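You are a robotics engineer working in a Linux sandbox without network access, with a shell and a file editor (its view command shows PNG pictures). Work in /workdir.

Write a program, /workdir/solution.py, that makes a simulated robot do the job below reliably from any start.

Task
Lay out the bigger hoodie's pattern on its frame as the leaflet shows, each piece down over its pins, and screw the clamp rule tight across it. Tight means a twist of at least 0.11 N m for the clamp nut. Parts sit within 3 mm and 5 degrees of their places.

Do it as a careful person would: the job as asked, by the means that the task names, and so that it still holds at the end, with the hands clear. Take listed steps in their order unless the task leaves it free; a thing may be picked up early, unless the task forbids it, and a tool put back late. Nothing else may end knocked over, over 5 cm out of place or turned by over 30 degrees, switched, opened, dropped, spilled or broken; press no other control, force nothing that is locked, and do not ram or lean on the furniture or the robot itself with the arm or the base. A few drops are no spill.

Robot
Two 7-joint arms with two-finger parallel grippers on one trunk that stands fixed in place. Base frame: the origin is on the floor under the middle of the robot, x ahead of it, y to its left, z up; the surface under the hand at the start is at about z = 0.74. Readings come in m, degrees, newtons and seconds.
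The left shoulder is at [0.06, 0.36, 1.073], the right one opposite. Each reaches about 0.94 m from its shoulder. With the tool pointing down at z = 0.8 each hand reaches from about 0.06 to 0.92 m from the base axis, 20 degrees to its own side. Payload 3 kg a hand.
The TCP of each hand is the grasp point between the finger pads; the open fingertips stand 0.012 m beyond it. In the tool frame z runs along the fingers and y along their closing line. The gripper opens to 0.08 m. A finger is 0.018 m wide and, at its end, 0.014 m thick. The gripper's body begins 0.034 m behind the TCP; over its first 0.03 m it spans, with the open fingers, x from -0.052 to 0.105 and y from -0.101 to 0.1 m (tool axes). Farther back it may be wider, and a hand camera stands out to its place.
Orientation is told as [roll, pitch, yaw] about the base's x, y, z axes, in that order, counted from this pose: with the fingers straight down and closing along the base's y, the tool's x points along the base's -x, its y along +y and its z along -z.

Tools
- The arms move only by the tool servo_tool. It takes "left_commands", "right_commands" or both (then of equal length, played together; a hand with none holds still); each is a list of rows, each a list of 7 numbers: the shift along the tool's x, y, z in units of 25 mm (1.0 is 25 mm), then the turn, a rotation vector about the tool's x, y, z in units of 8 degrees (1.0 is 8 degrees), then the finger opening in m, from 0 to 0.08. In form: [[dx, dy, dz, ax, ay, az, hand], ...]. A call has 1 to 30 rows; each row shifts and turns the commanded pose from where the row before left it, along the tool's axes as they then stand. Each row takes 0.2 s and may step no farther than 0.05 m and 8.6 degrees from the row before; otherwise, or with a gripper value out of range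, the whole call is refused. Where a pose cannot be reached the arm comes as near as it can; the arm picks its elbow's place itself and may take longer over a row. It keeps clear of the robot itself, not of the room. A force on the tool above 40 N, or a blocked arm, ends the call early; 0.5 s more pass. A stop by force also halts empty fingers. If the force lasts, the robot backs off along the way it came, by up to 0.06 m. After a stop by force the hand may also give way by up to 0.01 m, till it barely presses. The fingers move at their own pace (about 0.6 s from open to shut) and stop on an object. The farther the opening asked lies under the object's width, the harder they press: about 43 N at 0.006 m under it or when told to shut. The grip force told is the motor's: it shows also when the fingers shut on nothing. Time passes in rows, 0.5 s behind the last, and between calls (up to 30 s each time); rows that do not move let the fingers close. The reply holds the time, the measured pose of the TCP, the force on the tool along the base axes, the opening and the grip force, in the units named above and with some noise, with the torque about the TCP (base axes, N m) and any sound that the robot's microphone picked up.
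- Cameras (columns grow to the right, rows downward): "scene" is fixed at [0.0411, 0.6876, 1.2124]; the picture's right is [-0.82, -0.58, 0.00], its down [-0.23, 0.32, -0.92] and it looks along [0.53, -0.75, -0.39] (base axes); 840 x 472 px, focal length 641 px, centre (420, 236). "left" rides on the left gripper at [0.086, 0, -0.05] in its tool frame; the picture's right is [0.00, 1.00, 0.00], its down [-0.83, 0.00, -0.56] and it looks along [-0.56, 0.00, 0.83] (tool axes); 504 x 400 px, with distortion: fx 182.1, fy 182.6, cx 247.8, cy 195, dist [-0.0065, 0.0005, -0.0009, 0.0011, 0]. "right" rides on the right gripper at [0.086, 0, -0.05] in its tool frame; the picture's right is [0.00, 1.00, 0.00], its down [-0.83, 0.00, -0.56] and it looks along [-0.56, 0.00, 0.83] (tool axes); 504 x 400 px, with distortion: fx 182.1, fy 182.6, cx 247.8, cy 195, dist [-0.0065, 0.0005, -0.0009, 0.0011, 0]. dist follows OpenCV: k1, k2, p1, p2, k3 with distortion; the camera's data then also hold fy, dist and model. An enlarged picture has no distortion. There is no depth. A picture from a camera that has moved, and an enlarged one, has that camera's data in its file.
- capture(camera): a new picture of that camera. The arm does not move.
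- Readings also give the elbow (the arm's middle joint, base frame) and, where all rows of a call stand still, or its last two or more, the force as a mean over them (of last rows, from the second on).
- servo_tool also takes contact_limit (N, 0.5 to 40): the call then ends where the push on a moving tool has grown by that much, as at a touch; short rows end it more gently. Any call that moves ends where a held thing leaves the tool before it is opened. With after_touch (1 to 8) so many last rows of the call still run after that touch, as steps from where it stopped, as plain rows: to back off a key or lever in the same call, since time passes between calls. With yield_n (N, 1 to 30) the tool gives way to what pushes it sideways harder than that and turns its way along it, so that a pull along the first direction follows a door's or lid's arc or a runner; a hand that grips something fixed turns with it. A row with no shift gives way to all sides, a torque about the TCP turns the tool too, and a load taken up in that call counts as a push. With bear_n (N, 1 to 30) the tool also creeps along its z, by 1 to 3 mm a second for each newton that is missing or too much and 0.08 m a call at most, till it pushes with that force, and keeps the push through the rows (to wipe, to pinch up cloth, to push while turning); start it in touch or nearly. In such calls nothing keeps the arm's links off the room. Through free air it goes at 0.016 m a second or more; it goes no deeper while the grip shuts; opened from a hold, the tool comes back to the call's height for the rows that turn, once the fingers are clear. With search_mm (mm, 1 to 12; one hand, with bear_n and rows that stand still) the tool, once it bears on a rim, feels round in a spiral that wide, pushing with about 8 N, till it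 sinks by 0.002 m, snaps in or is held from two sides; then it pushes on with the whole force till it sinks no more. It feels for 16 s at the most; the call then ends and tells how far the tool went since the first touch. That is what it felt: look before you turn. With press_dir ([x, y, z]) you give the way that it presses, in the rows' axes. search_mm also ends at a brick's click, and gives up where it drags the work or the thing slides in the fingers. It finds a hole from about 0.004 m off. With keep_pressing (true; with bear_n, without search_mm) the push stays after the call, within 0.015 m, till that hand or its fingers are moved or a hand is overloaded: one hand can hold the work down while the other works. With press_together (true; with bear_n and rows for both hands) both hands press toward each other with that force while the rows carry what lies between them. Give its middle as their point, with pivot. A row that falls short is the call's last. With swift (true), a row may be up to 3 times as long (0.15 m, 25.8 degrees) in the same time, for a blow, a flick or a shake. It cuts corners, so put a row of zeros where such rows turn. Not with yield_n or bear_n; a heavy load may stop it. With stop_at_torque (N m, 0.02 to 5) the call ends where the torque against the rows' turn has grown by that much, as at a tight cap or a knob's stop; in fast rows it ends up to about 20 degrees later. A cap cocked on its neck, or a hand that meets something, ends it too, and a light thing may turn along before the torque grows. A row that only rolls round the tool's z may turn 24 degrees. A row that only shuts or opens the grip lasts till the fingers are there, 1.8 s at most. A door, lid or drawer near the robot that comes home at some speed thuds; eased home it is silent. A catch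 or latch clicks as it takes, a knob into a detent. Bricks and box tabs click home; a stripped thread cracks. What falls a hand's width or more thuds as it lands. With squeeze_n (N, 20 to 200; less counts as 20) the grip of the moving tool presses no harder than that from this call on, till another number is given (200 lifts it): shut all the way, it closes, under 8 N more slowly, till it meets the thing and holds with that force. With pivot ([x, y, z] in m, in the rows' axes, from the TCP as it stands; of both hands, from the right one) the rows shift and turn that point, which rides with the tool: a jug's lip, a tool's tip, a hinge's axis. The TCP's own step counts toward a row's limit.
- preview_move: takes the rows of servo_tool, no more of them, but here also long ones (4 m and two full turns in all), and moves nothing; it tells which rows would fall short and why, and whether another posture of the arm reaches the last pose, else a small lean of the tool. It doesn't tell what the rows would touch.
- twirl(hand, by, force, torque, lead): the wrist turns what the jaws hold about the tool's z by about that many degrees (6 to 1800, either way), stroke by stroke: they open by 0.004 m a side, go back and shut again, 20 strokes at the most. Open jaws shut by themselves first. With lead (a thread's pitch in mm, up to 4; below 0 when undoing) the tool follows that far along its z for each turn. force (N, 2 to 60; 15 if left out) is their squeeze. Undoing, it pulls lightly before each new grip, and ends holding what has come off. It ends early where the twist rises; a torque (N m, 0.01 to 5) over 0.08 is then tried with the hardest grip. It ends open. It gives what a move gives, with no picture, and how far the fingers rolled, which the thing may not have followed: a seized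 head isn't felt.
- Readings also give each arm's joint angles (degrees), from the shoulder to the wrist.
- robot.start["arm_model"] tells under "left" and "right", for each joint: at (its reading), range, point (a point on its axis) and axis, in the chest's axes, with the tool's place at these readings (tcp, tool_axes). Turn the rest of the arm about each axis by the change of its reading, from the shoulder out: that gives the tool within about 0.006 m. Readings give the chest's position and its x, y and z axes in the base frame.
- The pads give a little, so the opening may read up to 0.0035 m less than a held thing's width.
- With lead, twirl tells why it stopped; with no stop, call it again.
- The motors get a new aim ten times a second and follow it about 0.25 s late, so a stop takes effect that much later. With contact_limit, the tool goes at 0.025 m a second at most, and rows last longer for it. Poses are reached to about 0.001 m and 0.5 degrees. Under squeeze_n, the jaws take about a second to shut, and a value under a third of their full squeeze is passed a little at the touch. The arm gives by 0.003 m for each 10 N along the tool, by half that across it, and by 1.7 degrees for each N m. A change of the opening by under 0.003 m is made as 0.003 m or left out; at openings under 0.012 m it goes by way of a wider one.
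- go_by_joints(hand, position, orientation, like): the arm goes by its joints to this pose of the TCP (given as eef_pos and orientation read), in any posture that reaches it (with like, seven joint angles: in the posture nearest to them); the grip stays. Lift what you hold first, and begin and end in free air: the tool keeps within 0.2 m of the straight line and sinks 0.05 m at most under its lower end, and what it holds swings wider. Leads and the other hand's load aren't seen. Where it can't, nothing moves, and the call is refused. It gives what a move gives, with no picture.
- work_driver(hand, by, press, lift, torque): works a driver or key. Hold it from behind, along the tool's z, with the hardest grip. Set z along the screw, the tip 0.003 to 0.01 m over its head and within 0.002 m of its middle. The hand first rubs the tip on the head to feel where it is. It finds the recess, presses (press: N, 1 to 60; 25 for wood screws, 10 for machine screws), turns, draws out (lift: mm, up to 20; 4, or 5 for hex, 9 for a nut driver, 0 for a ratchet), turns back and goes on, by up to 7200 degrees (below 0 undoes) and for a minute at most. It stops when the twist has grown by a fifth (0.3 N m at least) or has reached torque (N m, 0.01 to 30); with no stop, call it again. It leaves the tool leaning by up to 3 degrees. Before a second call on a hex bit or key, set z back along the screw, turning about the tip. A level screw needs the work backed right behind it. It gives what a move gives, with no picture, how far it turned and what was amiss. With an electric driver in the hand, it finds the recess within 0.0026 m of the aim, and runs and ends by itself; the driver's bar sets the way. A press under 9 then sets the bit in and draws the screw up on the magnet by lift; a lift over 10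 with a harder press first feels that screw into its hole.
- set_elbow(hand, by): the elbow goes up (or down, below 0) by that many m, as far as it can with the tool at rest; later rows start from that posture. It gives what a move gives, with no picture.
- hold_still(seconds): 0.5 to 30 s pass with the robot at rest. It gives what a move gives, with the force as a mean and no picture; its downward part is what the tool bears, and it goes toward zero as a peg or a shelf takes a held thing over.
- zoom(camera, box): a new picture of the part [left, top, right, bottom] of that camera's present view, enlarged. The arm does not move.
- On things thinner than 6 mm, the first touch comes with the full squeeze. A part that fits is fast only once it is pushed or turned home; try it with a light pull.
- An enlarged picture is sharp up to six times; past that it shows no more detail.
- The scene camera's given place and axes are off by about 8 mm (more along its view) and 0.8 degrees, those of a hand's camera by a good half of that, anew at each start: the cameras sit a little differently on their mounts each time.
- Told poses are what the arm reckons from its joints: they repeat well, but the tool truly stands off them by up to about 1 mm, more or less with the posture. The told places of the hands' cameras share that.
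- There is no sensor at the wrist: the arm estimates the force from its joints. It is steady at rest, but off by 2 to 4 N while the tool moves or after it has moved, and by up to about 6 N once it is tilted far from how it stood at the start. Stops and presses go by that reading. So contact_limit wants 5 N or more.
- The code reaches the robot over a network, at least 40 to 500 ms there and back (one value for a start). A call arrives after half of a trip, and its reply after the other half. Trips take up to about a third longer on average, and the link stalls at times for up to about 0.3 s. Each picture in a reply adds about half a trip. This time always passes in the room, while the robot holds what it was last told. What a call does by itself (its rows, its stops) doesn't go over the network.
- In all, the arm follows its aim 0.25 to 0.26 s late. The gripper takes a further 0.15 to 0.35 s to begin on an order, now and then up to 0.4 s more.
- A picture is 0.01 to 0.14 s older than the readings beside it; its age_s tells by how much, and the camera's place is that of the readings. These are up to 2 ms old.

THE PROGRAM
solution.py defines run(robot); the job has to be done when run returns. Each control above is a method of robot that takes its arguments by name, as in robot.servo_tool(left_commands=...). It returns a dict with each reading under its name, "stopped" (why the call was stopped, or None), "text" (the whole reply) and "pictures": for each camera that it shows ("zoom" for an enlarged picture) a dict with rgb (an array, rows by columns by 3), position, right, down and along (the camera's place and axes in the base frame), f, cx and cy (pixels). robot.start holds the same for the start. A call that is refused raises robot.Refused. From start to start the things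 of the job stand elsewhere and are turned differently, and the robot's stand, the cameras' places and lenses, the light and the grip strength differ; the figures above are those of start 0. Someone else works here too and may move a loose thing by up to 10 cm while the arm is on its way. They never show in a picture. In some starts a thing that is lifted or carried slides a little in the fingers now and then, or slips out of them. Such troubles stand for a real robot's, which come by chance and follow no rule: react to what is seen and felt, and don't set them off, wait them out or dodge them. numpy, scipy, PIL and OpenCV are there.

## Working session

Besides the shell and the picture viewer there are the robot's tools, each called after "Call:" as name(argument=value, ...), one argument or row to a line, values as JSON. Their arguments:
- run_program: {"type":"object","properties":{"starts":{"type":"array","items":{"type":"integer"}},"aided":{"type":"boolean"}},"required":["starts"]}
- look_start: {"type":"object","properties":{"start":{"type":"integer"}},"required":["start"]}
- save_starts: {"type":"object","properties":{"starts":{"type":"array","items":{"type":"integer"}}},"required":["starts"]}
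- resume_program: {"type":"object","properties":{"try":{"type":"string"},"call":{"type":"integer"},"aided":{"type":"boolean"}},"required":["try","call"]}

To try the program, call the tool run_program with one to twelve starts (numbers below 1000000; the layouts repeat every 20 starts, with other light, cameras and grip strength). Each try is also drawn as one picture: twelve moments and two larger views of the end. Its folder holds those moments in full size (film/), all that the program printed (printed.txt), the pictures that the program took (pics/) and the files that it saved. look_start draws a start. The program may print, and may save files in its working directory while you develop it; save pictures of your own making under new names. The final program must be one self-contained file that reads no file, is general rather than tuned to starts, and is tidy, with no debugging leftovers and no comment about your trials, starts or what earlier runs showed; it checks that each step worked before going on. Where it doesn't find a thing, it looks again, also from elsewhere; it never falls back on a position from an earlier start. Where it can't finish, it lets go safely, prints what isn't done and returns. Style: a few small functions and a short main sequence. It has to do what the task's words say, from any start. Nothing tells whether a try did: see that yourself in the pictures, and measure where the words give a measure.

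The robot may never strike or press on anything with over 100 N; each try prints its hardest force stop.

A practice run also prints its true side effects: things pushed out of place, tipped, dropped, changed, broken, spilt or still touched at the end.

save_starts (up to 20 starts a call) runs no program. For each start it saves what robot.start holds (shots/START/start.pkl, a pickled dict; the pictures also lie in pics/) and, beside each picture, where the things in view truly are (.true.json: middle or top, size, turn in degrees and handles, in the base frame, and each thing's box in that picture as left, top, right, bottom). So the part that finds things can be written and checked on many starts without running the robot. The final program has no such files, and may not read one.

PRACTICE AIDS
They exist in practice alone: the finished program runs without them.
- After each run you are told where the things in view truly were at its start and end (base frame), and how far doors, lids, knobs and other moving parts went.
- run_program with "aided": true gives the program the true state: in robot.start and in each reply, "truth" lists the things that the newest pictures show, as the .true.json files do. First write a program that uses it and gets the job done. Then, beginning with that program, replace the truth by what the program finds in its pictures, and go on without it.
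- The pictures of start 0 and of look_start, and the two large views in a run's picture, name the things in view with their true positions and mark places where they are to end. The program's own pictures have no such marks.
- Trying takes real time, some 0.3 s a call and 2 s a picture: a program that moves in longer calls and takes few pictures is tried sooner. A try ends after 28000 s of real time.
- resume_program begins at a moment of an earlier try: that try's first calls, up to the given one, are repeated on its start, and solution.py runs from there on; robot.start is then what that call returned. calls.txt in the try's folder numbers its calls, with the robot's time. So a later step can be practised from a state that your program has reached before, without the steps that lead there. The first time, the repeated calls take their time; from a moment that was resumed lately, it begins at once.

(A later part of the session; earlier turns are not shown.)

Call:
run_program(
  starts=[55,60,48,42,43,44,46,49,50,59],
)

```text
start 55: the program ran to its end; ended at 1469 s after 822 calls; force stops 0; side effects: none; picture: runs/033_start55/film.png
truly, at the start (base frame, m): front piece middle [0.45, 0.265, 0.76], turned -86.0 degrees; front piece middle [0.63, -0.255, 0.76], turned -93.0 degrees; yoke piece middle [0.66, -0.34, 0.76], turned -78.0 degrees; yoke piece middle [0.57, 0.175, 0.76], turned -98.0 degrees; side panel middle [0.438, 0.203, 0.76], turned -82.0 degrees; side panel middle [0.364, -0.257, 0.757], turned 12.0 degrees; sleeve piece middle [0.46, -0.255, 0.76], turned -87.0 degrees; sleeve piece middle [0.58, 0.265, 0.76], turned -94.0 degrees; cuff piece middle [0.773, 0.294, 0.76], turned -147.0 degrees; cuff piece middle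 [0.541, -0.35, 0.76], turned 101.0 degrees; hood half middle [0.641, 0.173, 0.76], turned 28.0 degrees; hood half middle [0.545, -0.265, 0.76], turned -110.0 degrees; centre strip middle [0.45, -0.312, 0.76], turned -90.0 degrees; neck insert middle [0.597, -0.34, 0.76], turned -65.0 degrees; hood gusset middle [0.46, 0.15, 0.76], turned -85.0 degrees; hem band middle [0.426, -0.102, 0.76], turned -90.0 degrees
truly, at the end (base frame, m): front piece middle [0.532, -0.076, 0.774], turned -90.0 degrees; front piece middle [0.531, -0.005, 0.774], turned -90.0 degrees; yoke piece middle [0.602, -0.075, 0.774], turned -90.0 degrees; yoke piece middle [0.601, -0.004, 0.774], turned -89.0 degrees; side panel middle [0.532, 0.032, 0.774], turned -90.0 degrees; side panel middle [0.532, -0.111, 0.774], turned -90.0 degrees; sleeve piece middle [0.556, -0.145, 0.774], turned -90.0 degrees; sleeve piece middle [0.556, 0.064, 0.774], turned -90.0 degrees; cuff piece middle [0.494, 0.065, 0.774], turned 91.0 degrees; cuff piece middle [0.495, -0.145, 0.774], turned 90.0 degrees; hood half middle [0.65, -0.071, 0.774], turned -89.0 degrees; hood half middle [0.65, -0.009, 0.774], turned -90.0 degrees; centre strip middle [0.532, -0.04, 0.774], turned -90.0 degrees; neck insert middle [0.601, -0.04, 0.774], turned -90.0 degrees; hood gusset middle [0.65, -0.04, 0.774], turned -90.0 degrees; hem band middle [0.475, -0.04, 0.774], turned -90.0 degrees
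Done: the pattern is laid out and the clamp rule is screwed tight.

start 60: the program ran to its end; ended at 1340 s after 765 calls; force stops 0; side effects: none; picture: runs/033_start60/film.png
truly, at the start (base frame, m): front piece middle [0.5, 0.265, 0.76], turned -86.0 degrees; front piece middle [0.68, -0.255, 0.76], turned -93.0 degrees; yoke piece middle [0.71, -0.34, 0.76], turned -78.0 degrees; yoke piece middle [0.62, 0.175, 0.76], turned -98.0 degrees; side panel middle [0.51, 0.195, 0.76], turned -93.0 degrees; side panel middle [0.464, -0.39, 0.76], turned 142.0 degrees; sleeve piece middle [0.51, -0.255, 0.76], turned -87.0 degrees; sleeve piece middle [0.63, 0.265, 0.76], turned -94.0 degrees; cuff piece middle [0.581, 0.367, 0.751], turned -159.0 degrees; cuff piece middle [0.585, -0.34, 0.76], turned -104.0 degrees; hood half middle [0.705, 0.185, 0.76], turned -75.0 degrees; hood half middle [0.595, -0.265, 0.76], turned -110.0 degrees; centre strip middle [0.5, -0.312, 0.76], turned -90.0 degrees; neck insert middle [0.647, -0.34, 0.76], turned -65.0 degrees; hood gusset middle [0.51, 0.15, 0.76], turned -85.0 degrees; hem band middle [0.476, -0.102, 0.76], turned -90.0 degrees
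truly, at the end (base frame, m): front piece middle [0.581, -0.075, 0.774], turned -90.0 degrees; front piece middle [0.581, -0.003, 0.774], turned -90.0 degrees; yoke piece middle [0.651, -0.074, 0.774], turned -90.0 degrees; yoke piece middle [0.65, -0.003, 0.774], turned -89.0 degrees; side panel middle [0.581, 0.032, 0.774], turned -90.0 degrees; side panel middle [0.581, -0.111, 0.774], turned -90.0 degrees; sleeve piece middle [0.606, -0.144, 0.774], turned -90.0 degrees; sleeve piece middle [0.604, 0.066, 0.774], turned -90.0 degrees; cuff piece middle [0.543, 0.066, 0.774], turned 90.0 degrees; cuff piece middle [0.544, -0.144, 0.774], turned -90.0 degrees; hood half middle [0.699, -0.07, 0.774], turned -90.0 degrees; hood half middle [0.748, -0.032, 0.772], turned 62.0 degrees; centre strip middle [0.581, -0.039, 0.774], turned -90.0 degrees; neck insert middle [0.651, -0.039, 0.774], turned -90.0 degrees; hood gusset middle [0.699, -0.039, 0.774], turned -90.0 degrees; hem band middle [0.524, -0.039, 0.774], turned -90.0 degrees
Done: the pattern is laid out and the clamp rule is screwed tight.

start 48: the program ran to its end; ended at 1455 s after 911 calls; force stops 0; side effects: none; picture: runs/033_start48/film.png
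truly, at the start (base frame, m): front piece middle [0.35, 0.265, 0.76], turned -86.0 degrees; front piece middle [0.53, -0.255, 0.76], turned -93.0 degrees; yoke piece middle [0.56, -0.34, 0.76], turned -78.0 degrees; yoke piece middle [0.426, 0.153, 0.76], turned -5.0 degrees; side panel middle [0.493, 0.374, 0.751], turned -73.0 degrees; side panel middle [0.402, -0.418, 0.757], turned 129.0 degrees; sleeve piece middle [0.36, -0.255, 0.76], turned -87.0 degrees; sleeve piece middle [0.48, 0.265, 0.76], turned -94.0 degrees; cuff piece middle [0.612, 0.298, 0.76], turned -24.0 degrees; cuff piece middle [0.435, -0.34, 0.76], turned -104.0 degrees; hood half middle [0.555, 0.185, 0.76], turned -75.0 degrees; hood half middle [0.445, -0.265, 0.76], turned -110.0 degrees; centre strip middle [0.35, -0.312, 0.76], turned -90.0 degrees; neck insert middle [0.497, -0.34, 0.76], turned -65.0 degrees; hood gusset middle [0.315, 0.184, 0.76], turned 154.0 degrees; hem band middle [0.326, -0.102, 0.76], turned -90.0 degrees
truly, at the end (base frame, m): front piece middle [0.431, -0.075, 0.774], turned -90.0 degrees; front piece middle [0.431, -0.004, 0.774], turned -90.0 degrees; yoke piece middle [0.5, -0.075, 0.774], turned -90.0 degrees; yoke piece middle [0.5, -0.004, 0.774], turned -90.0 degrees; side panel middle [0.43, 0.032, 0.774], turned -90.0 degrees; side panel middle [0.431, -0.111, 0.774], turned -90.0 degrees; sleeve piece middle [0.455, -0.144, 0.774], turned -90.0 degrees; sleeve piece middle [0.455, 0.065, 0.774], turned -90.0 degrees; cuff piece middle [0.393, 0.065, 0.774], turned -90.0 degrees; cuff piece middle [0.394, -0.145, 0.774], turned -89.0 degrees; hood half middle [0.549, -0.07, 0.774], turned -90.0 degrees; hood half middle [0.549, -0.009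, 0.774], turned -90.0 degrees; centre strip middle [0.431, -0.039, 0.774], turned -89.0 degrees; neck insert middle [0.5, -0.039, 0.774], turned -90.0 degrees; hood gusset middle [0.549, -0.04, 0.774], turned 90.0 degrees; hem band middle [0.374, -0.04, 0.774], turned -90.0 degrees
Done: the pattern is laid out and the clamp rule is screwed tight.

start 42: the program ran to its end; ended at 1568 s after 810 calls; force stops 0; side effects: none; picture: runs/033_start42/film.png
truly, at the start (base frame, m): front piece middle [0.4, 0.215, 0.76], turned -86.0 degrees; front piece middle [0.58, -0.305, 0.76], turned -93.0 degrees; yoke piece middle [0.621, -0.379, 0.76], turned -5.0 degrees; yoke piece middle [0.52, 0.125, 0.76], turned -98.0 degrees; side panel middle [0.489, 0.346, 0.751], turned -25.0 degrees; side panel middle [0.582, -0.514, 0.751], turned -162.0 degrees; sleeve piece middle [0.41, -0.305, 0.76], turned -87.0 degrees; sleeve piece middle [0.53, 0.215, 0.76], turned -94.0 degrees; cuff piece middle [0.619, 0.248, 0.76], turned 22.0 degrees; cuff piece middle [0.485, -0.39, 0.76], turned -104.0 degrees; hood half middle [0.605, 0.135, 0.76], turned -75.0 degrees; hood half middle [0.495, -0.315, 0.76], turned -110.0 degrees; centre strip middle [0.4, -0.362, 0.76], turned -90.0 degrees; neck insert middle [0.547, -0.39, 0.76], turned -65.0 degrees; hood gusset middle [0.41, 0.1, 0.76], turned -85.0 degrees; hem band middle [0.376, -0.152, 0.76], turned -90.0 degrees
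truly, at the end (base frame, m): front piece middle [0.48, -0.124, 0.774], turned -90.0 degrees; front piece middle [0.479, -0.053, 0.774], turned -90.0 degrees; yoke piece middle [0.549, -0.124, 0.774], turned -90.0 degrees; yoke piece middle [0.548, -0.053, 0.774], turned -89.0 degrees; side panel middle [0.479, -0.017, 0.774], turned -89.0 degrees; side panel middle [0.48, -0.16, 0.774], turned -90.0 degrees; sleeve piece middle [0.504, -0.193, 0.774], turned -90.0 degrees; sleeve piece middle [0.503, 0.016, 0.774], turned -90.0 degrees; cuff piece middle [0.442, 0.017, 0.774], turned -90.0 degrees; cuff piece middle [0.443, -0.194, 0.774], turned -90.0 degrees; hood half middle [0.598, -0.119, 0.774], turned -90.0 degrees; hood half middle [0.598, -0.057, 0.774], turned -90.0 degrees; centre strip middle [0.479, -0.089, 0.774], turned -90.0 degrees; neck insert middle [0.549, -0.088, 0.774], turned -89.0 degrees; hood gusset middle [0.598, -0.088, 0.774], turned -90.0 degrees; hem band middle [0.422, -0.089, 0.774], turned -90.0 degrees
Done: the pattern is laid out and the clamp rule is screwed tight.

start 43: the program ran to its end; ended at 1294 s after 803 calls; force stops 0; side effects: none; picture: runs/033_start43/film.png
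truly, at the start (base frame, m): front piece middle [0.45, 0.215, 0.76], turned -86.0 degrees; front piece middle [0.63, -0.305, 0.76], turned -93.0 degrees; yoke piece middle [0.66, -0.39, 0.76], turned -78.0 degrees; yoke piece middle [0.57, 0.125, 0.76], turned -98.0 degrees; side panel middle [0.46, 0.145, 0.76], turned -93.0 degrees; side panel middle [0.467, -0.499, 0.751], turned 131.0 degrees; sleeve piece middle [0.46, -0.305, 0.76], turned -87.0 degrees; sleeve piece middle [0.58, 0.215, 0.76], turned -94.0 degrees; cuff piece middle [0.722, 0.168, 0.76], turned -108.0 degrees; cuff piece middle [0.535, -0.39, 0.76], turned -104.0 degrees; hood half middle [0.655, 0.135, 0.76], turned -75.0 degrees; hood half middle [0.545, -0.315, 0.76], turned -110.0 degrees; centre strip middle [0.45, -0.362, 0.76], turned -90.0 degrees; neck insert middle [0.597, -0.39, 0.76], turned -65.0 degrees; hood gusset middle [0.492, 0.104, 0.76], turned 84.0 degrees; hem band middle [0.426, -0.152, 0.76], turned -90.0 degrees
truly, at the end (base frame, m): front piece middle [0.53, -0.125, 0.774], turned -90.0 degrees; front piece middle [0.531, -0.054, 0.774], turned -90.0 degrees; yoke piece middle [0.6, -0.126, 0.774], turned -90.0 degrees; yoke piece middle [0.6, -0.055, 0.774], turned -90.0 degrees; side panel middle [0.531, -0.018, 0.774], turned -90.0 degrees; side panel middle [0.53, -0.161, 0.774], turned -90.0 degrees; sleeve piece middle [0.554, -0.194, 0.774], turned -90.0 degrees; sleeve piece middle [0.555, 0.015, 0.774], turned -90.0 degrees; cuff piece middle [0.494, 0.016, 0.774], turned -90.0 degrees; cuff piece middle [0.493, -0.195, 0.774], turned -90.0 degrees; hood half middle [0.649, -0.121, 0.774], turned -90.0 degrees; hood half middle [0.649, -0.059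, 0.774], turned -90.0 degrees; centre strip middle [0.53, -0.09, 0.774], turned -91.0 degrees; neck insert middle [0.6, -0.09, 0.774], turned -90.0 degrees; hood gusset middle [0.649, -0.09, 0.774], turned 90.0 degrees; hem band middle [0.474, -0.09, 0.774], turned -90.0 degrees
Done: the pattern is laid out and the clamp rule is screwed tight.

start 44: the program ran to its end; ended at 1636 s after 891 calls; force stops 0; side effects: none; picture: runs/033_start44/film.png
truly, at the start (base frame, m): front piece middle [0.45, 0.265, 0.76], turned -86.0 degrees; front piece middle [0.63, -0.255, 0.76], turned -93.0 degrees; yoke piece middle [0.66, -0.34, 0.76], turned -78.0 degrees; yoke piece middle [0.556, 0.165, 0.76], turned 12.0 degrees; side panel middle [0.46, 0.195, 0.76], turned -93.0 degrees; side panel middle [0.489, -0.463, 0.751], turned -36.0 degrees; sleeve piece middle [0.46, -0.255, 0.76], turned -87.0 degrees; sleeve piece middle [0.58, 0.265, 0.76], turned -94.0 degrees; cuff piece middle [0.746, 0.292, 0.76], turned -90.0 degrees; cuff piece middle [0.535, -0.34, 0.76], turned -104.0 degrees; hood half middle [0.655, 0.185, 0.76], turned -75.0 degrees; hood half middle [0.545, -0.265, 0.76], turned -110.0 degrees; centre strip middle [0.45, -0.312, 0.76], turned -90.0 degrees; neck insert middle [0.597, -0.34, 0.76], turned -65.0 degrees; hood gusset middle [0.46, 0.15, 0.76], turned -85.0 degrees; hem band middle [0.426, -0.102, 0.76], turned -90.0 degrees
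truly, at the end (base frame, m): front piece middle [0.531, -0.076, 0.774], turned -90.0 degrees; front piece middle [0.531, -0.005, 0.774], turned -90.0 degrees; yoke piece middle [0.6, -0.076, 0.774], turned -90.0 degrees; yoke piece middle [0.6, -0.005, 0.774], turned -89.0 degrees; side panel middle [0.531, 0.031, 0.774], turned -90.0 degrees; side panel middle [0.531, -0.112, 0.774], turned -90.0 degrees; sleeve piece middle [0.555, -0.145, 0.774], turned -90.0 degrees; sleeve piece middle [0.555, 0.064, 0.774], turned -90.0 degrees; cuff piece middle [0.494, 0.065, 0.774], turned -90.0 degrees; cuff piece middle [0.494, -0.146, 0.774], turned -90.0 degrees; hood half middle [0.649, -0.072, 0.774], turned -90.0 degrees; hood half middle [0.649, -0.01, 0.774], turned -90.0 degrees; centre strip middle [0.531, -0.04, 0.774], turned -90.0 degrees; neck insert middle [0.6, -0.04, 0.774], turned -90.0 degrees; hood gusset middle [0.649, -0.041, 0.774], turned -90.0 degrees; hem band middle [0.474, -0.041, 0.774], turned -90.0 degrees
Done: the pattern is laid out and the clamp rule is screwed tight.

start 46: the program ran to its end; ended at 1401 s after 835 calls; force stops 0; side effects: none; picture: runs/033_start46/film.png
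truly, at the start (base frame, m): front piece middle [0.35, 0.265, 0.76], turned -86.0 degrees; front piece middle [0.53, -0.255, 0.76], turned -93.0 degrees; yoke piece middle [0.56, -0.34, 0.76], turned -78.0 degrees; yoke piece middle [0.47, 0.175, 0.76], turned -98.0 degrees; side panel middle [0.477, 0.382, 0.751], turned 98.0 degrees; side panel middle [0.318, -0.443, 0.751], turned -48.0 degrees; sleeve piece middle [0.36, -0.255, 0.76], turned -87.0 degrees; sleeve piece middle [0.48, 0.265, 0.76], turned -94.0 degrees; cuff piece middle [0.626, 0.239, 0.76], turned 61.0 degrees; cuff piece middle [0.435, -0.34, 0.76], turned -104.0 degrees; hood half middle [0.555, 0.185, 0.76], turned -75.0 degrees; hood half middle [0.445, -0.265, 0.76], turned -110.0 degrees; centre strip middle [0.35, -0.312, 0.76], turned -90.0 degrees; neck insert middle [0.497, -0.34, 0.76], turned -65.0 degrees; hood gusset middle [0.328, 0.048, 0.76], turned -165.0 degrees; hem band middle [0.326, -0.102, 0.76], turned -90.0 degrees
truly, at the end (base frame, m): front piece middle [0.43, -0.075, 0.774], turned -90.0 degrees; front piece middle [0.43, -0.004, 0.774], turned -90.0 degrees; yoke piece middle [0.5, -0.075, 0.774], turned -90.0 degrees; yoke piece middle [0.5, -0.004, 0.774], turned -90.0 degrees; side panel middle [0.431, 0.033, 0.774], turned -90.0 degrees; side panel middle [0.43, -0.111, 0.774], turned -90.0 degrees; sleeve piece middle [0.454, -0.143, 0.774], turned -90.0 degrees; sleeve piece middle [0.455, 0.065, 0.774], turned -91.0 degrees; cuff piece middle [0.393, 0.066, 0.774], turned 90.0 degrees; cuff piece middle [0.393, -0.144, 0.774], turned -90.0 degrees; hood half middle [0.549, -0.07, 0.774], turned -90.0 degrees; hood half middle [0.549, -0.008,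 0.774], turned -90.0 degrees; centre strip middle [0.43, -0.039, 0.774], turned -90.0 degrees; neck insert middle [0.5, -0.039, 0.774], turned -90.0 degrees; hood gusset middle [0.549, -0.039, 0.774], turned -90.0 degrees; hem band middle [0.373, -0.039, 0.774], turned -90.0 degrees
Done: the pattern is laid out and the clamp rule is screwed tight.

start 49: the program ran to its end; ended at 1568 s after 824 calls; force stops 0; side effects: none; picture: runs/033_start49/film.png
truly, at the start (base frame, m): front piece middle [0.5, 0.265, 0.76], turned -86.0 degrees; front piece middle [0.68, -0.255, 0.76], turned -93.0 degrees; yoke piece middle [0.71, -0.34, 0.76], turned -78.0 degrees; yoke piece middle [0.62, 0.175, 0.76], turned -98.0 degrees; side panel middle [0.51, 0.195, 0.76], turned -93.0 degrees; side panel middle [0.463, -0.385, 0.76], turned 7.0 degrees; sleeve piece middle [0.51, -0.255, 0.76], turned -87.0 degrees; sleeve piece middle [0.63, 0.265, 0.76], turned -94.0 degrees; cuff piece middle [0.776, 0.341, 0.749], turned 168.0 degrees; cuff piece middle [0.585, -0.34, 0.76], turned -104.0 degrees; hood half middle [0.705, 0.185, 0.76], turned -75.0 degrees; hood half middle [0.595, -0.265, 0.76], turned -110.0 degrees; centre strip middle [0.5, -0.312, 0.76], turned -90.0 degrees; neck insert middle [0.647, -0.34, 0.76], turned -65.0 degrees; hood gusset middle [0.51, 0.15, 0.76], turned -85.0 degrees; hem band middle [0.476, -0.102, 0.76], turned -90.0 degrees
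truly, at the end (base frame, m): front piece middle [0.581, -0.076, 0.774], turned -90.0 degrees; front piece middle [0.581, -0.005, 0.774], turned -89.0 degrees; yoke piece middle [0.651, -0.076, 0.774], turned -90.0 degrees; yoke piece middle [0.65, -0.004, 0.774], turned -89.0 degrees; side panel middle [0.581, 0.031, 0.774], turned -89.0 degrees; side panel middle [0.581, -0.112, 0.774], turned -89.0 degrees; sleeve piece middle [0.606, -0.145, 0.774], turned -90.0 degrees; sleeve piece middle [0.605, 0.064, 0.774], turned -90.0 degrees; cuff piece middle [0.543, 0.065, 0.774], turned 90.0 degrees; cuff piece middle [0.545, -0.145, 0.774], turned -90.0 degrees; hood half middle [0.7, -0.07, 0.774], turned -90.0 degrees; hood half middle [0.699, -0.009, 0.774], turned -89.0 degrees; centre strip middle [0.581, -0.04, 0.774], turned -90.0 degrees; neck insert middle [0.651, -0.04, 0.774], turned -89.0 degrees; hood gusset middle [0.7, -0.039, 0.774], turned -89.0 degrees; hem band middle [0.524, -0.04, 0.774], turned -90.0 degrees
Done: the pattern is laid out and the clamp rule is screwed tight.

start 50: the program ran to its end; ended at 1232 s after 784 calls; force stops 0; side effects: none; picture: runs/033_start50/film.png
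truly, at the start (base frame, m): front piece middle [0.5, 0.215, 0.76], turned -86.0 degrees; front piece middle [0.68, -0.305, 0.76], turned -93.0 degrees; yoke piece middle [0.71, -0.39, 0.76], turned -78.0 degrees; yoke piece middle [0.62, 0.125, 0.76], turned -98.0 degrees; side panel middle [0.635, 0.356, 0.751], turned -96.0 degrees; side panel middle [0.548, -0.485, 0.756], turned -164.0 degrees; sleeve piece middle [0.51, -0.305, 0.76], turned -87.0 degrees; sleeve piece middle [0.63, 0.215, 0.76], turned -94.0 degrees; cuff piece middle [0.674, 0.283, 0.751], turned 163.0 degrees; cuff piece middle [0.585, -0.39, 0.76], turned -104.0 degrees; hood half middle [0.705, 0.135, 0.76], turned -75.0 degrees; hood half middle [0.595, -0.315, 0.76], turned -110.0 degrees; centre strip middle [0.5, -0.362, 0.76], turned -90.0 degrees; neck insert middle [0.647, -0.39, 0.76], turned -65.0 degrees; hood gusset middle [0.51, 0.1, 0.76], turned -85.0 degrees; hem band middle [0.476, -0.152, 0.76], turned -90.0 degrees
truly, at the end (base frame, m): front piece middle [0.579, -0.127, 0.774], turned -90.0 degrees; front piece middle [0.58, -0.057, 0.774], turned -91.0 degrees; yoke piece middle [0.648, -0.128, 0.774], turned -91.0 degrees; yoke piece middle [0.649, -0.057, 0.774], turned -90.0 degrees; side panel middle [0.58, -0.02, 0.774], turned -91.0 degrees; side panel middle [0.579, -0.163, 0.774], turned -90.0 degrees; sleeve piece middle [0.603, -0.196, 0.774], turned -91.0 degrees; sleeve piece middle [0.605, 0.013, 0.774], turned -91.0 degrees; cuff piece middle [0.543, 0.013, 0.774], turned 90.0 degrees; cuff piece middle [0.541, -0.196, 0.774], turned -90.0 degrees; hood half middle [0.698, -0.124, 0.774], turned -91.0 degrees; hood half middle [0.698, -0.062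, 0.774], turned -91.0 degrees; centre strip middle [0.58, -0.092, 0.774], turned -91.0 degrees; neck insert middle [0.649, -0.092, 0.774], turned -90.0 degrees; hood gusset middle [0.698, -0.093, 0.774], turned -90.0 degrees; hem band middle [0.522, -0.091, 0.774], turned -90.0 degrees
Done: the pattern is laid out and the clamp rule is screwed tight.

start 59: the program ran to its end; ended at 1562 s after 847 calls; force stops 0; side effects: none; picture: runs/033_start59/film.png
truly, at the start (base frame, m): front piece middle [0.5, 0.265, 0.76], turned -86.0 degrees; front piece middle [0.68, -0.255, 0.76], turned -93.0 degrees; yoke piece middle [0.71, -0.34, 0.76], turned -78.0 degrees; yoke piece middle [0.62, 0.175, 0.76], turned -98.0 degrees; side panel middle [0.414, 0.191, 0.756], turned -179.0 degrees; side panel middle [0.478, -0.394, 0.76], turned 26.0 degrees; sleeve piece middle [0.51, -0.255, 0.76], turned -87.0 degrees; sleeve piece middle [0.63, 0.265, 0.76], turned -94.0 degrees; cuff piece middle [0.715, 0.353, 0.751], turned -14.0 degrees; cuff piece middle [0.585, -0.34, 0.76], turned -104.0 degrees; hood half middle [0.705, 0.185, 0.76], turned -75.0 degrees; hood half middle [0.595, -0.265, 0.76], turned -110.0 degrees; centre strip middle [0.5, -0.312, 0.76], turned -90.0 degrees; neck insert middle [0.647, -0.34, 0.76], turned -65.0 degrees; hood gusset middle [0.475, 0.168, 0.76], turned 37.0 degrees; hem band middle [0.476, -0.102, 0.76], turned -90.0 degrees
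truly, at the end (base frame, m): front piece middle [0.581, -0.076, 0.774], turned -90.0 degrees; front piece middle [0.581, -0.005, 0.774], turned -90.0 degrees; yoke piece middle [0.651, -0.076, 0.774], turned -90.0 degrees; yoke piece middle [0.651, -0.005, 0.774], turned -90.0 degrees; side panel middle [0.581, 0.031, 0.774], turned -90.0 degrees; side panel middle [0.581, -0.112, 0.774], turned -90.0 degrees; sleeve piece middle [0.605, -0.145, 0.774], turned -90.0 degrees; sleeve piece middle [0.606, 0.064, 0.774], turned -90.0 degrees; cuff piece middle [0.544, 0.065, 0.774], turned -91.0 degrees; cuff piece middle [0.544, -0.145, 0.774], turned -90.0 degrees; hood half middle [0.7, -0.072, 0.774], turned -90.0 degrees; hood half middle [0.7, -0.01, 0.774], turned -90.0 degrees; centre strip middle [0.581, -0.04, 0.774], turned -90.0 degrees; neck insert middle [0.651, -0.041, 0.774], turned -90.0 degrees; hood gusset middle [0.699, -0.041, 0.774], turned 90.0 degrees; hem band middle [0.524, -0.04, 0.774], turned -90.0 degrees
Done: the pattern is laid out and the clamp rule is screwed tight.
```

```bash
cd /workdir; grep -v "junk\|both\|unwound" runs/033_start60/log.txt | sed -E 's/ \((-?[0-9.]+ ){6}.*//; s/ +/ /g' | sed -n '/CHECKPOINT 5 /,/CHECKPOINT 9 /p' | cut -c1-120
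```

```text
105 CHECKPOINT 5 call 269
105 hood half 377.10
105 plan 1.05 right ([-0.1 0.1 30.1] [0.2 -0.0 49.9])
106 track 0.98 [0.1 -0.2 0.4 -0.1 0.2 0.1]
107 track 0.93 [0.4 0.1 -0.2 0.2 -0.2 0.0]
107 width 11.30 36.00
108 held 0.92 [0.1 0.6 -0.6 -0.9 -0.2 -0.3] [-1.0 -0.1 23.7] 1.03
109 frame 1.00 0.87 [-0.4 -0.4 0.2 0.0 -0.1 0.3]
109 miss [0.9 1.0 1.5]
110 held 0.80 [-0.2 0.3 -0.1 0.7 0.1 -0.0] [-0.8 -0.1 23.4] 0.66
111 frame 1.00 0.88 [-0.2 0.3 -0.1 -0.0 0.0 0.0]
111 miss [0.2 0.8 0.3]
112 held 0.83 [0.6 -0.0 -0.3 -0.7 -0.0 -0.2] [-0.7 -0.1 23.4] 0.59
113 frame 1.00 0.85 [0.0 -0.0 -0.0 -0.0 -0.0 -0.1]
113 miss [0.1 1.0 0.2]
114 held 0.79 [0.0 0.5 -0.4 0.6 -0.1 0.0] [-0.8 -0.1 23.4] 0.68
115 frame 1.00 0.88 [0.1 0.0 0.0 -0.0 0.0 0.0]
115 miss [0.6 0.3 0.4]
115 down [-0.1 -0.1 0.4 0.6 -0.0 0.3] (-1.80 -1.10 3.90)
116 track 0.95 [-0.2 0.3 -0.4 -0.8 0.3 0.6]
117 frame 1.00 0.89 [-0.1 0.0 0.0 0.0 -0.1 -0.0]
117 lies [-0.3 0.3 -0.1 -0.2 0.3 1.0]
117 CHECKPOINT 6 call 313
117 hood half 428.80
117 plan 1.28 left ([0.0 0.1 -35.1] [0.1 0.0 -49.8])
118 track 0.98 [-0.2 0.0 0.1 -0.2 0.0 -0.1]
119 track 0.92 [0.1 -0.4 0.3 -0.7 0.1 -0.1]
119 width 11.90 35.80
120 held 0.91 [1.1 0.5 -0.6 1.3 -1.0 0.5] [-0.5 0.5 22.5] 0.45
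121 frame 1.00 0.93 [0.8 0.3 -0.1 -0.0 0.1 -0.3]
121 miss [0.7 0.7 1.2]
122 held 0.90 [0.3 -0.7 0.2 -2.5 0.3 -0.3] [-0.9 0.3 22.7] 0.89
123 frame 1.00 0.86 [0.1 -0.1 0.2 0.0 0.1 0.0]
123 miss [0.3 0.6 1.3]
123 down [-0.5 -0.2 1.2 -2.3 0.1 -0.2] (-1.90 4.50 3.00)
124 track 0.89 [0.0 0.1 -1.1 2.5 -0.1 -0.4]
125 frame 1.00 0.93 [-0.2 -0.1 -0.3 -0.1 -0.1 -0.0]
125 lies [-0.3 -0.0 0.2 0.2 0.1 -0.6]
125 CHECKPOINT 7 call 343
125 yoke 469.70
125 plan 0.89 left ([-0.1 0.1 -118.1] [-0.0 0.0 -110.1])
126 track 0.99 [0.1 -0.3 0.6 -0.1 -0.0 -0.0]
127 track 0.93 [-0.1 -0.0 -0.2 -0.2 0.2 -0.1]
127 width 11.60 36.00
128 held 0.91 [0.4 -0.5 -0.2 0.9 -0.4 -0.0] [-0.5 0.3 22.3] 0.50
129 frame 1.00 0.85 [-0.1 -0.1 0.0 0.1 0.0 0.0]
129 miss [0.6 0.2 1.0]
130 held 0.88 [0.0 0.4 -0.2 0.4 0.7 -0.8] [-0.1 0.2 22.0] -0.07
131 frame 1.00 0.83 [-0.2 -0.1 -0.0 0.0 0.0 0.0]
131 miss [0.8 0.6 0.8]
132 held 0.90 [-0.4 0.3 -0.1 0.0 0.1 0.0] [-0.0 0.2 22.0] -0.09
133 frame 1.00 0.82 [0.2 0.2 0.0 -0.0 0.0 -0.0]
133 miss [0.3 0.3 0.7]
133 down [-0.3 0.5 0.9 0.0 -0.1 -0.1] (-1.60 1.50 4.50)
134 track 0.94 [0.1 -0.5 -0.4 -0.3 0.1 0.9]
135 frame 1.00 0.81 [-0.1 -0.3 0.1 -0.0 0.0 -0.0]
135 lies [-0.2 0.3 0.4 -0.3 -0.1 0.8]
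135 CHECKPOINT 8 call 370
135 yoke 500.40
135 plan 0.88 right ([0.2 -0.2 122.2] [0.1 -0.1 109.9])
136 track 0.97 [-0.2 0.1 0.1 -0.3 -0.4 0.0]
137 track 0.94 [0.5 -0.0 -0.4 0.3 -0.1 0.2]
137 width 11.60 35.80
138 held 0.94 [0.6 -0.0 0.2 -1.3 -0.6 -0.7] [0.4 -0.1 23.1] -0.44
139 frame 1.00 0.95 [-1.2 0.4 0.4 -0.1 -0.0 0.3]
139 miss [1.7 0.8 0.6]
140 held 0.88 [0.4 -0.6 0.8 -0.3 -0.5 0.4] [0.9 -0.1 22.5] -1.22
141 frame 1.00 0.96 [0.4 0.1 -0.2 -0.0 0.1 -0.0]
141 miss [0.3 0.4 1.3]
141 down [-0.1 -0.1 1.2 -0.8 -0.4 0.6] (-0.60 0.50 0.50)
142 track 0.97 [0.2 -0.5 -0.7 0.7 0.1 -0.8]
143 frame 1.00 0.94 [-0.3 -0.2 0.4 0.0 -0.1 0.0]
143 lies [0.3 -0.4 0.1 -0.1 -0.2 -0.3]
143 CHECKPOINT 9 call 395
```

View /workdir/runs/033_start60/film.png

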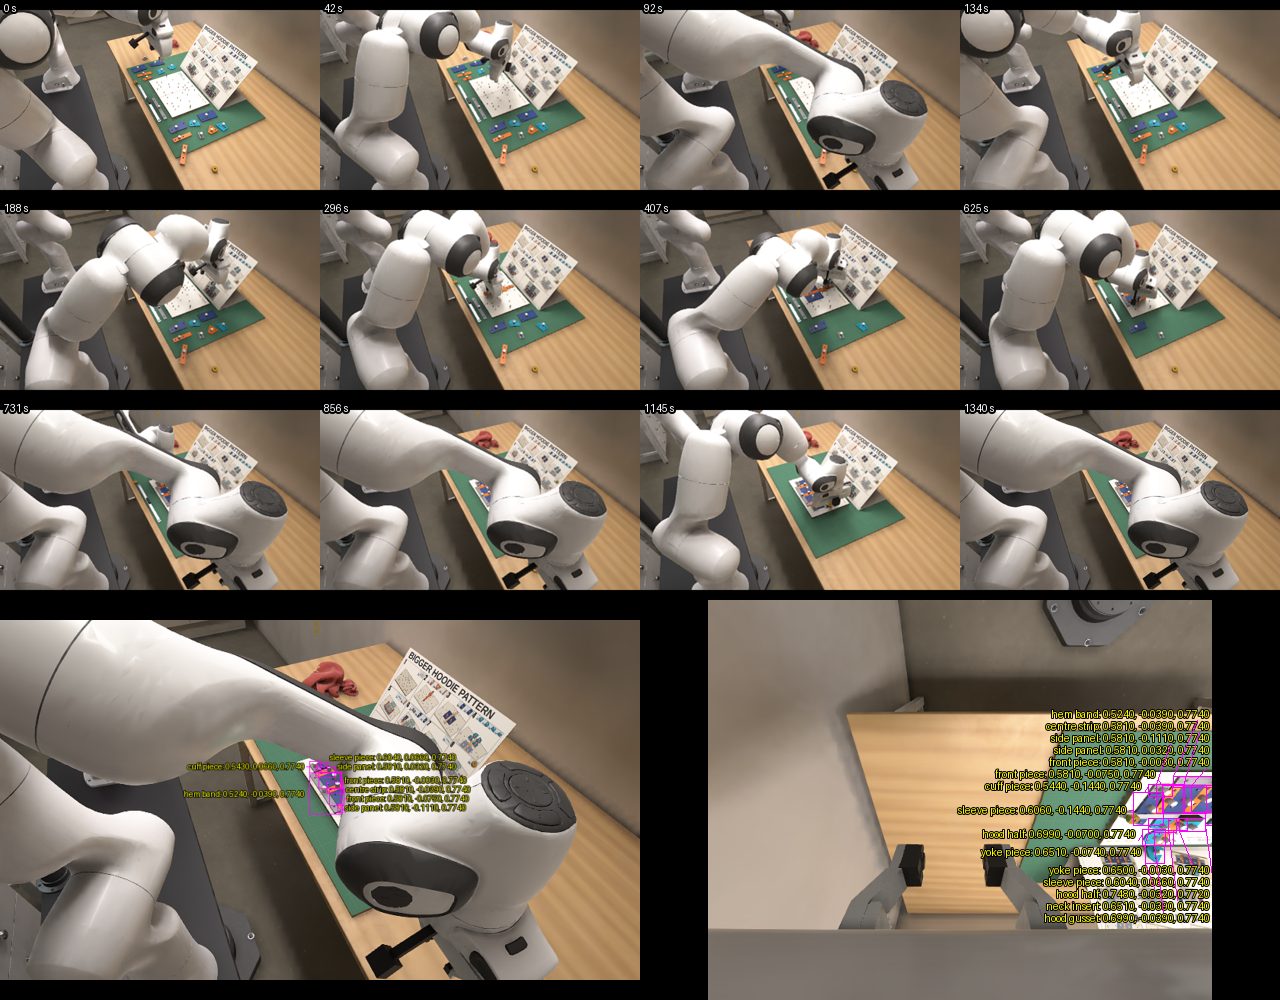

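```bash
cd /workdir && ls && ls dev && ls runs | tail -20
```

```text
dev
pics
runs
shots
solution.py
start0
tmp
base.py
build.sh
cal.pkl
calib0.pkl
calib0.py
cam.py
data0.pkl
data1.pkl
e27.py
e28.py
e29.py
e30.py
e31.py
e32.py
e33.py
ed.py
final.py
fix0.pkl
geo0.py
geo1.py
geo2.py
head.py
last.py
lint.py
off.py
p1_models.py
p1_old.py
p2_old.py
p2_vision.py
p3_arm.py
p4_bench.py
p4_v1.py
p5_job.py
p5_v1.py
p5_v2.py
p9_log.py
resume.sh
seg0.py
sim.py
sum.py
t1.py
t10.py
t11.py
t12.py
t13.py
t14.py
t15.py
t16.py
t17.py
t18.py
t19.py
t2.py
t20.py
t21.py
t22.py
t23.py
t24.py
t25.py
t26.py
t27.py
t28.py
t29.py
t3.py
t30.py
t31.py
t32.py
t33.py
t34.py
t4.py
t5.py
t6.py
t7.py
t8.py
t9.py
vis0.py
x_after.py
x_drop.py
x_feel.py
x_low.py
x_nut.py
x_prev.py
x_probe.py
x_resume_lay.py
x_servo.py
x_survey.py
x_text.py
030_start28
031_start33
031_start34
031_start35
031_start36
031_start37
031_start38
031_start39
031_start40
032_start37
033_start42
033_start43
033_start44
033_start46
033_start48
033_start49
033_start50
033_start55
033_start59
033_start60
```

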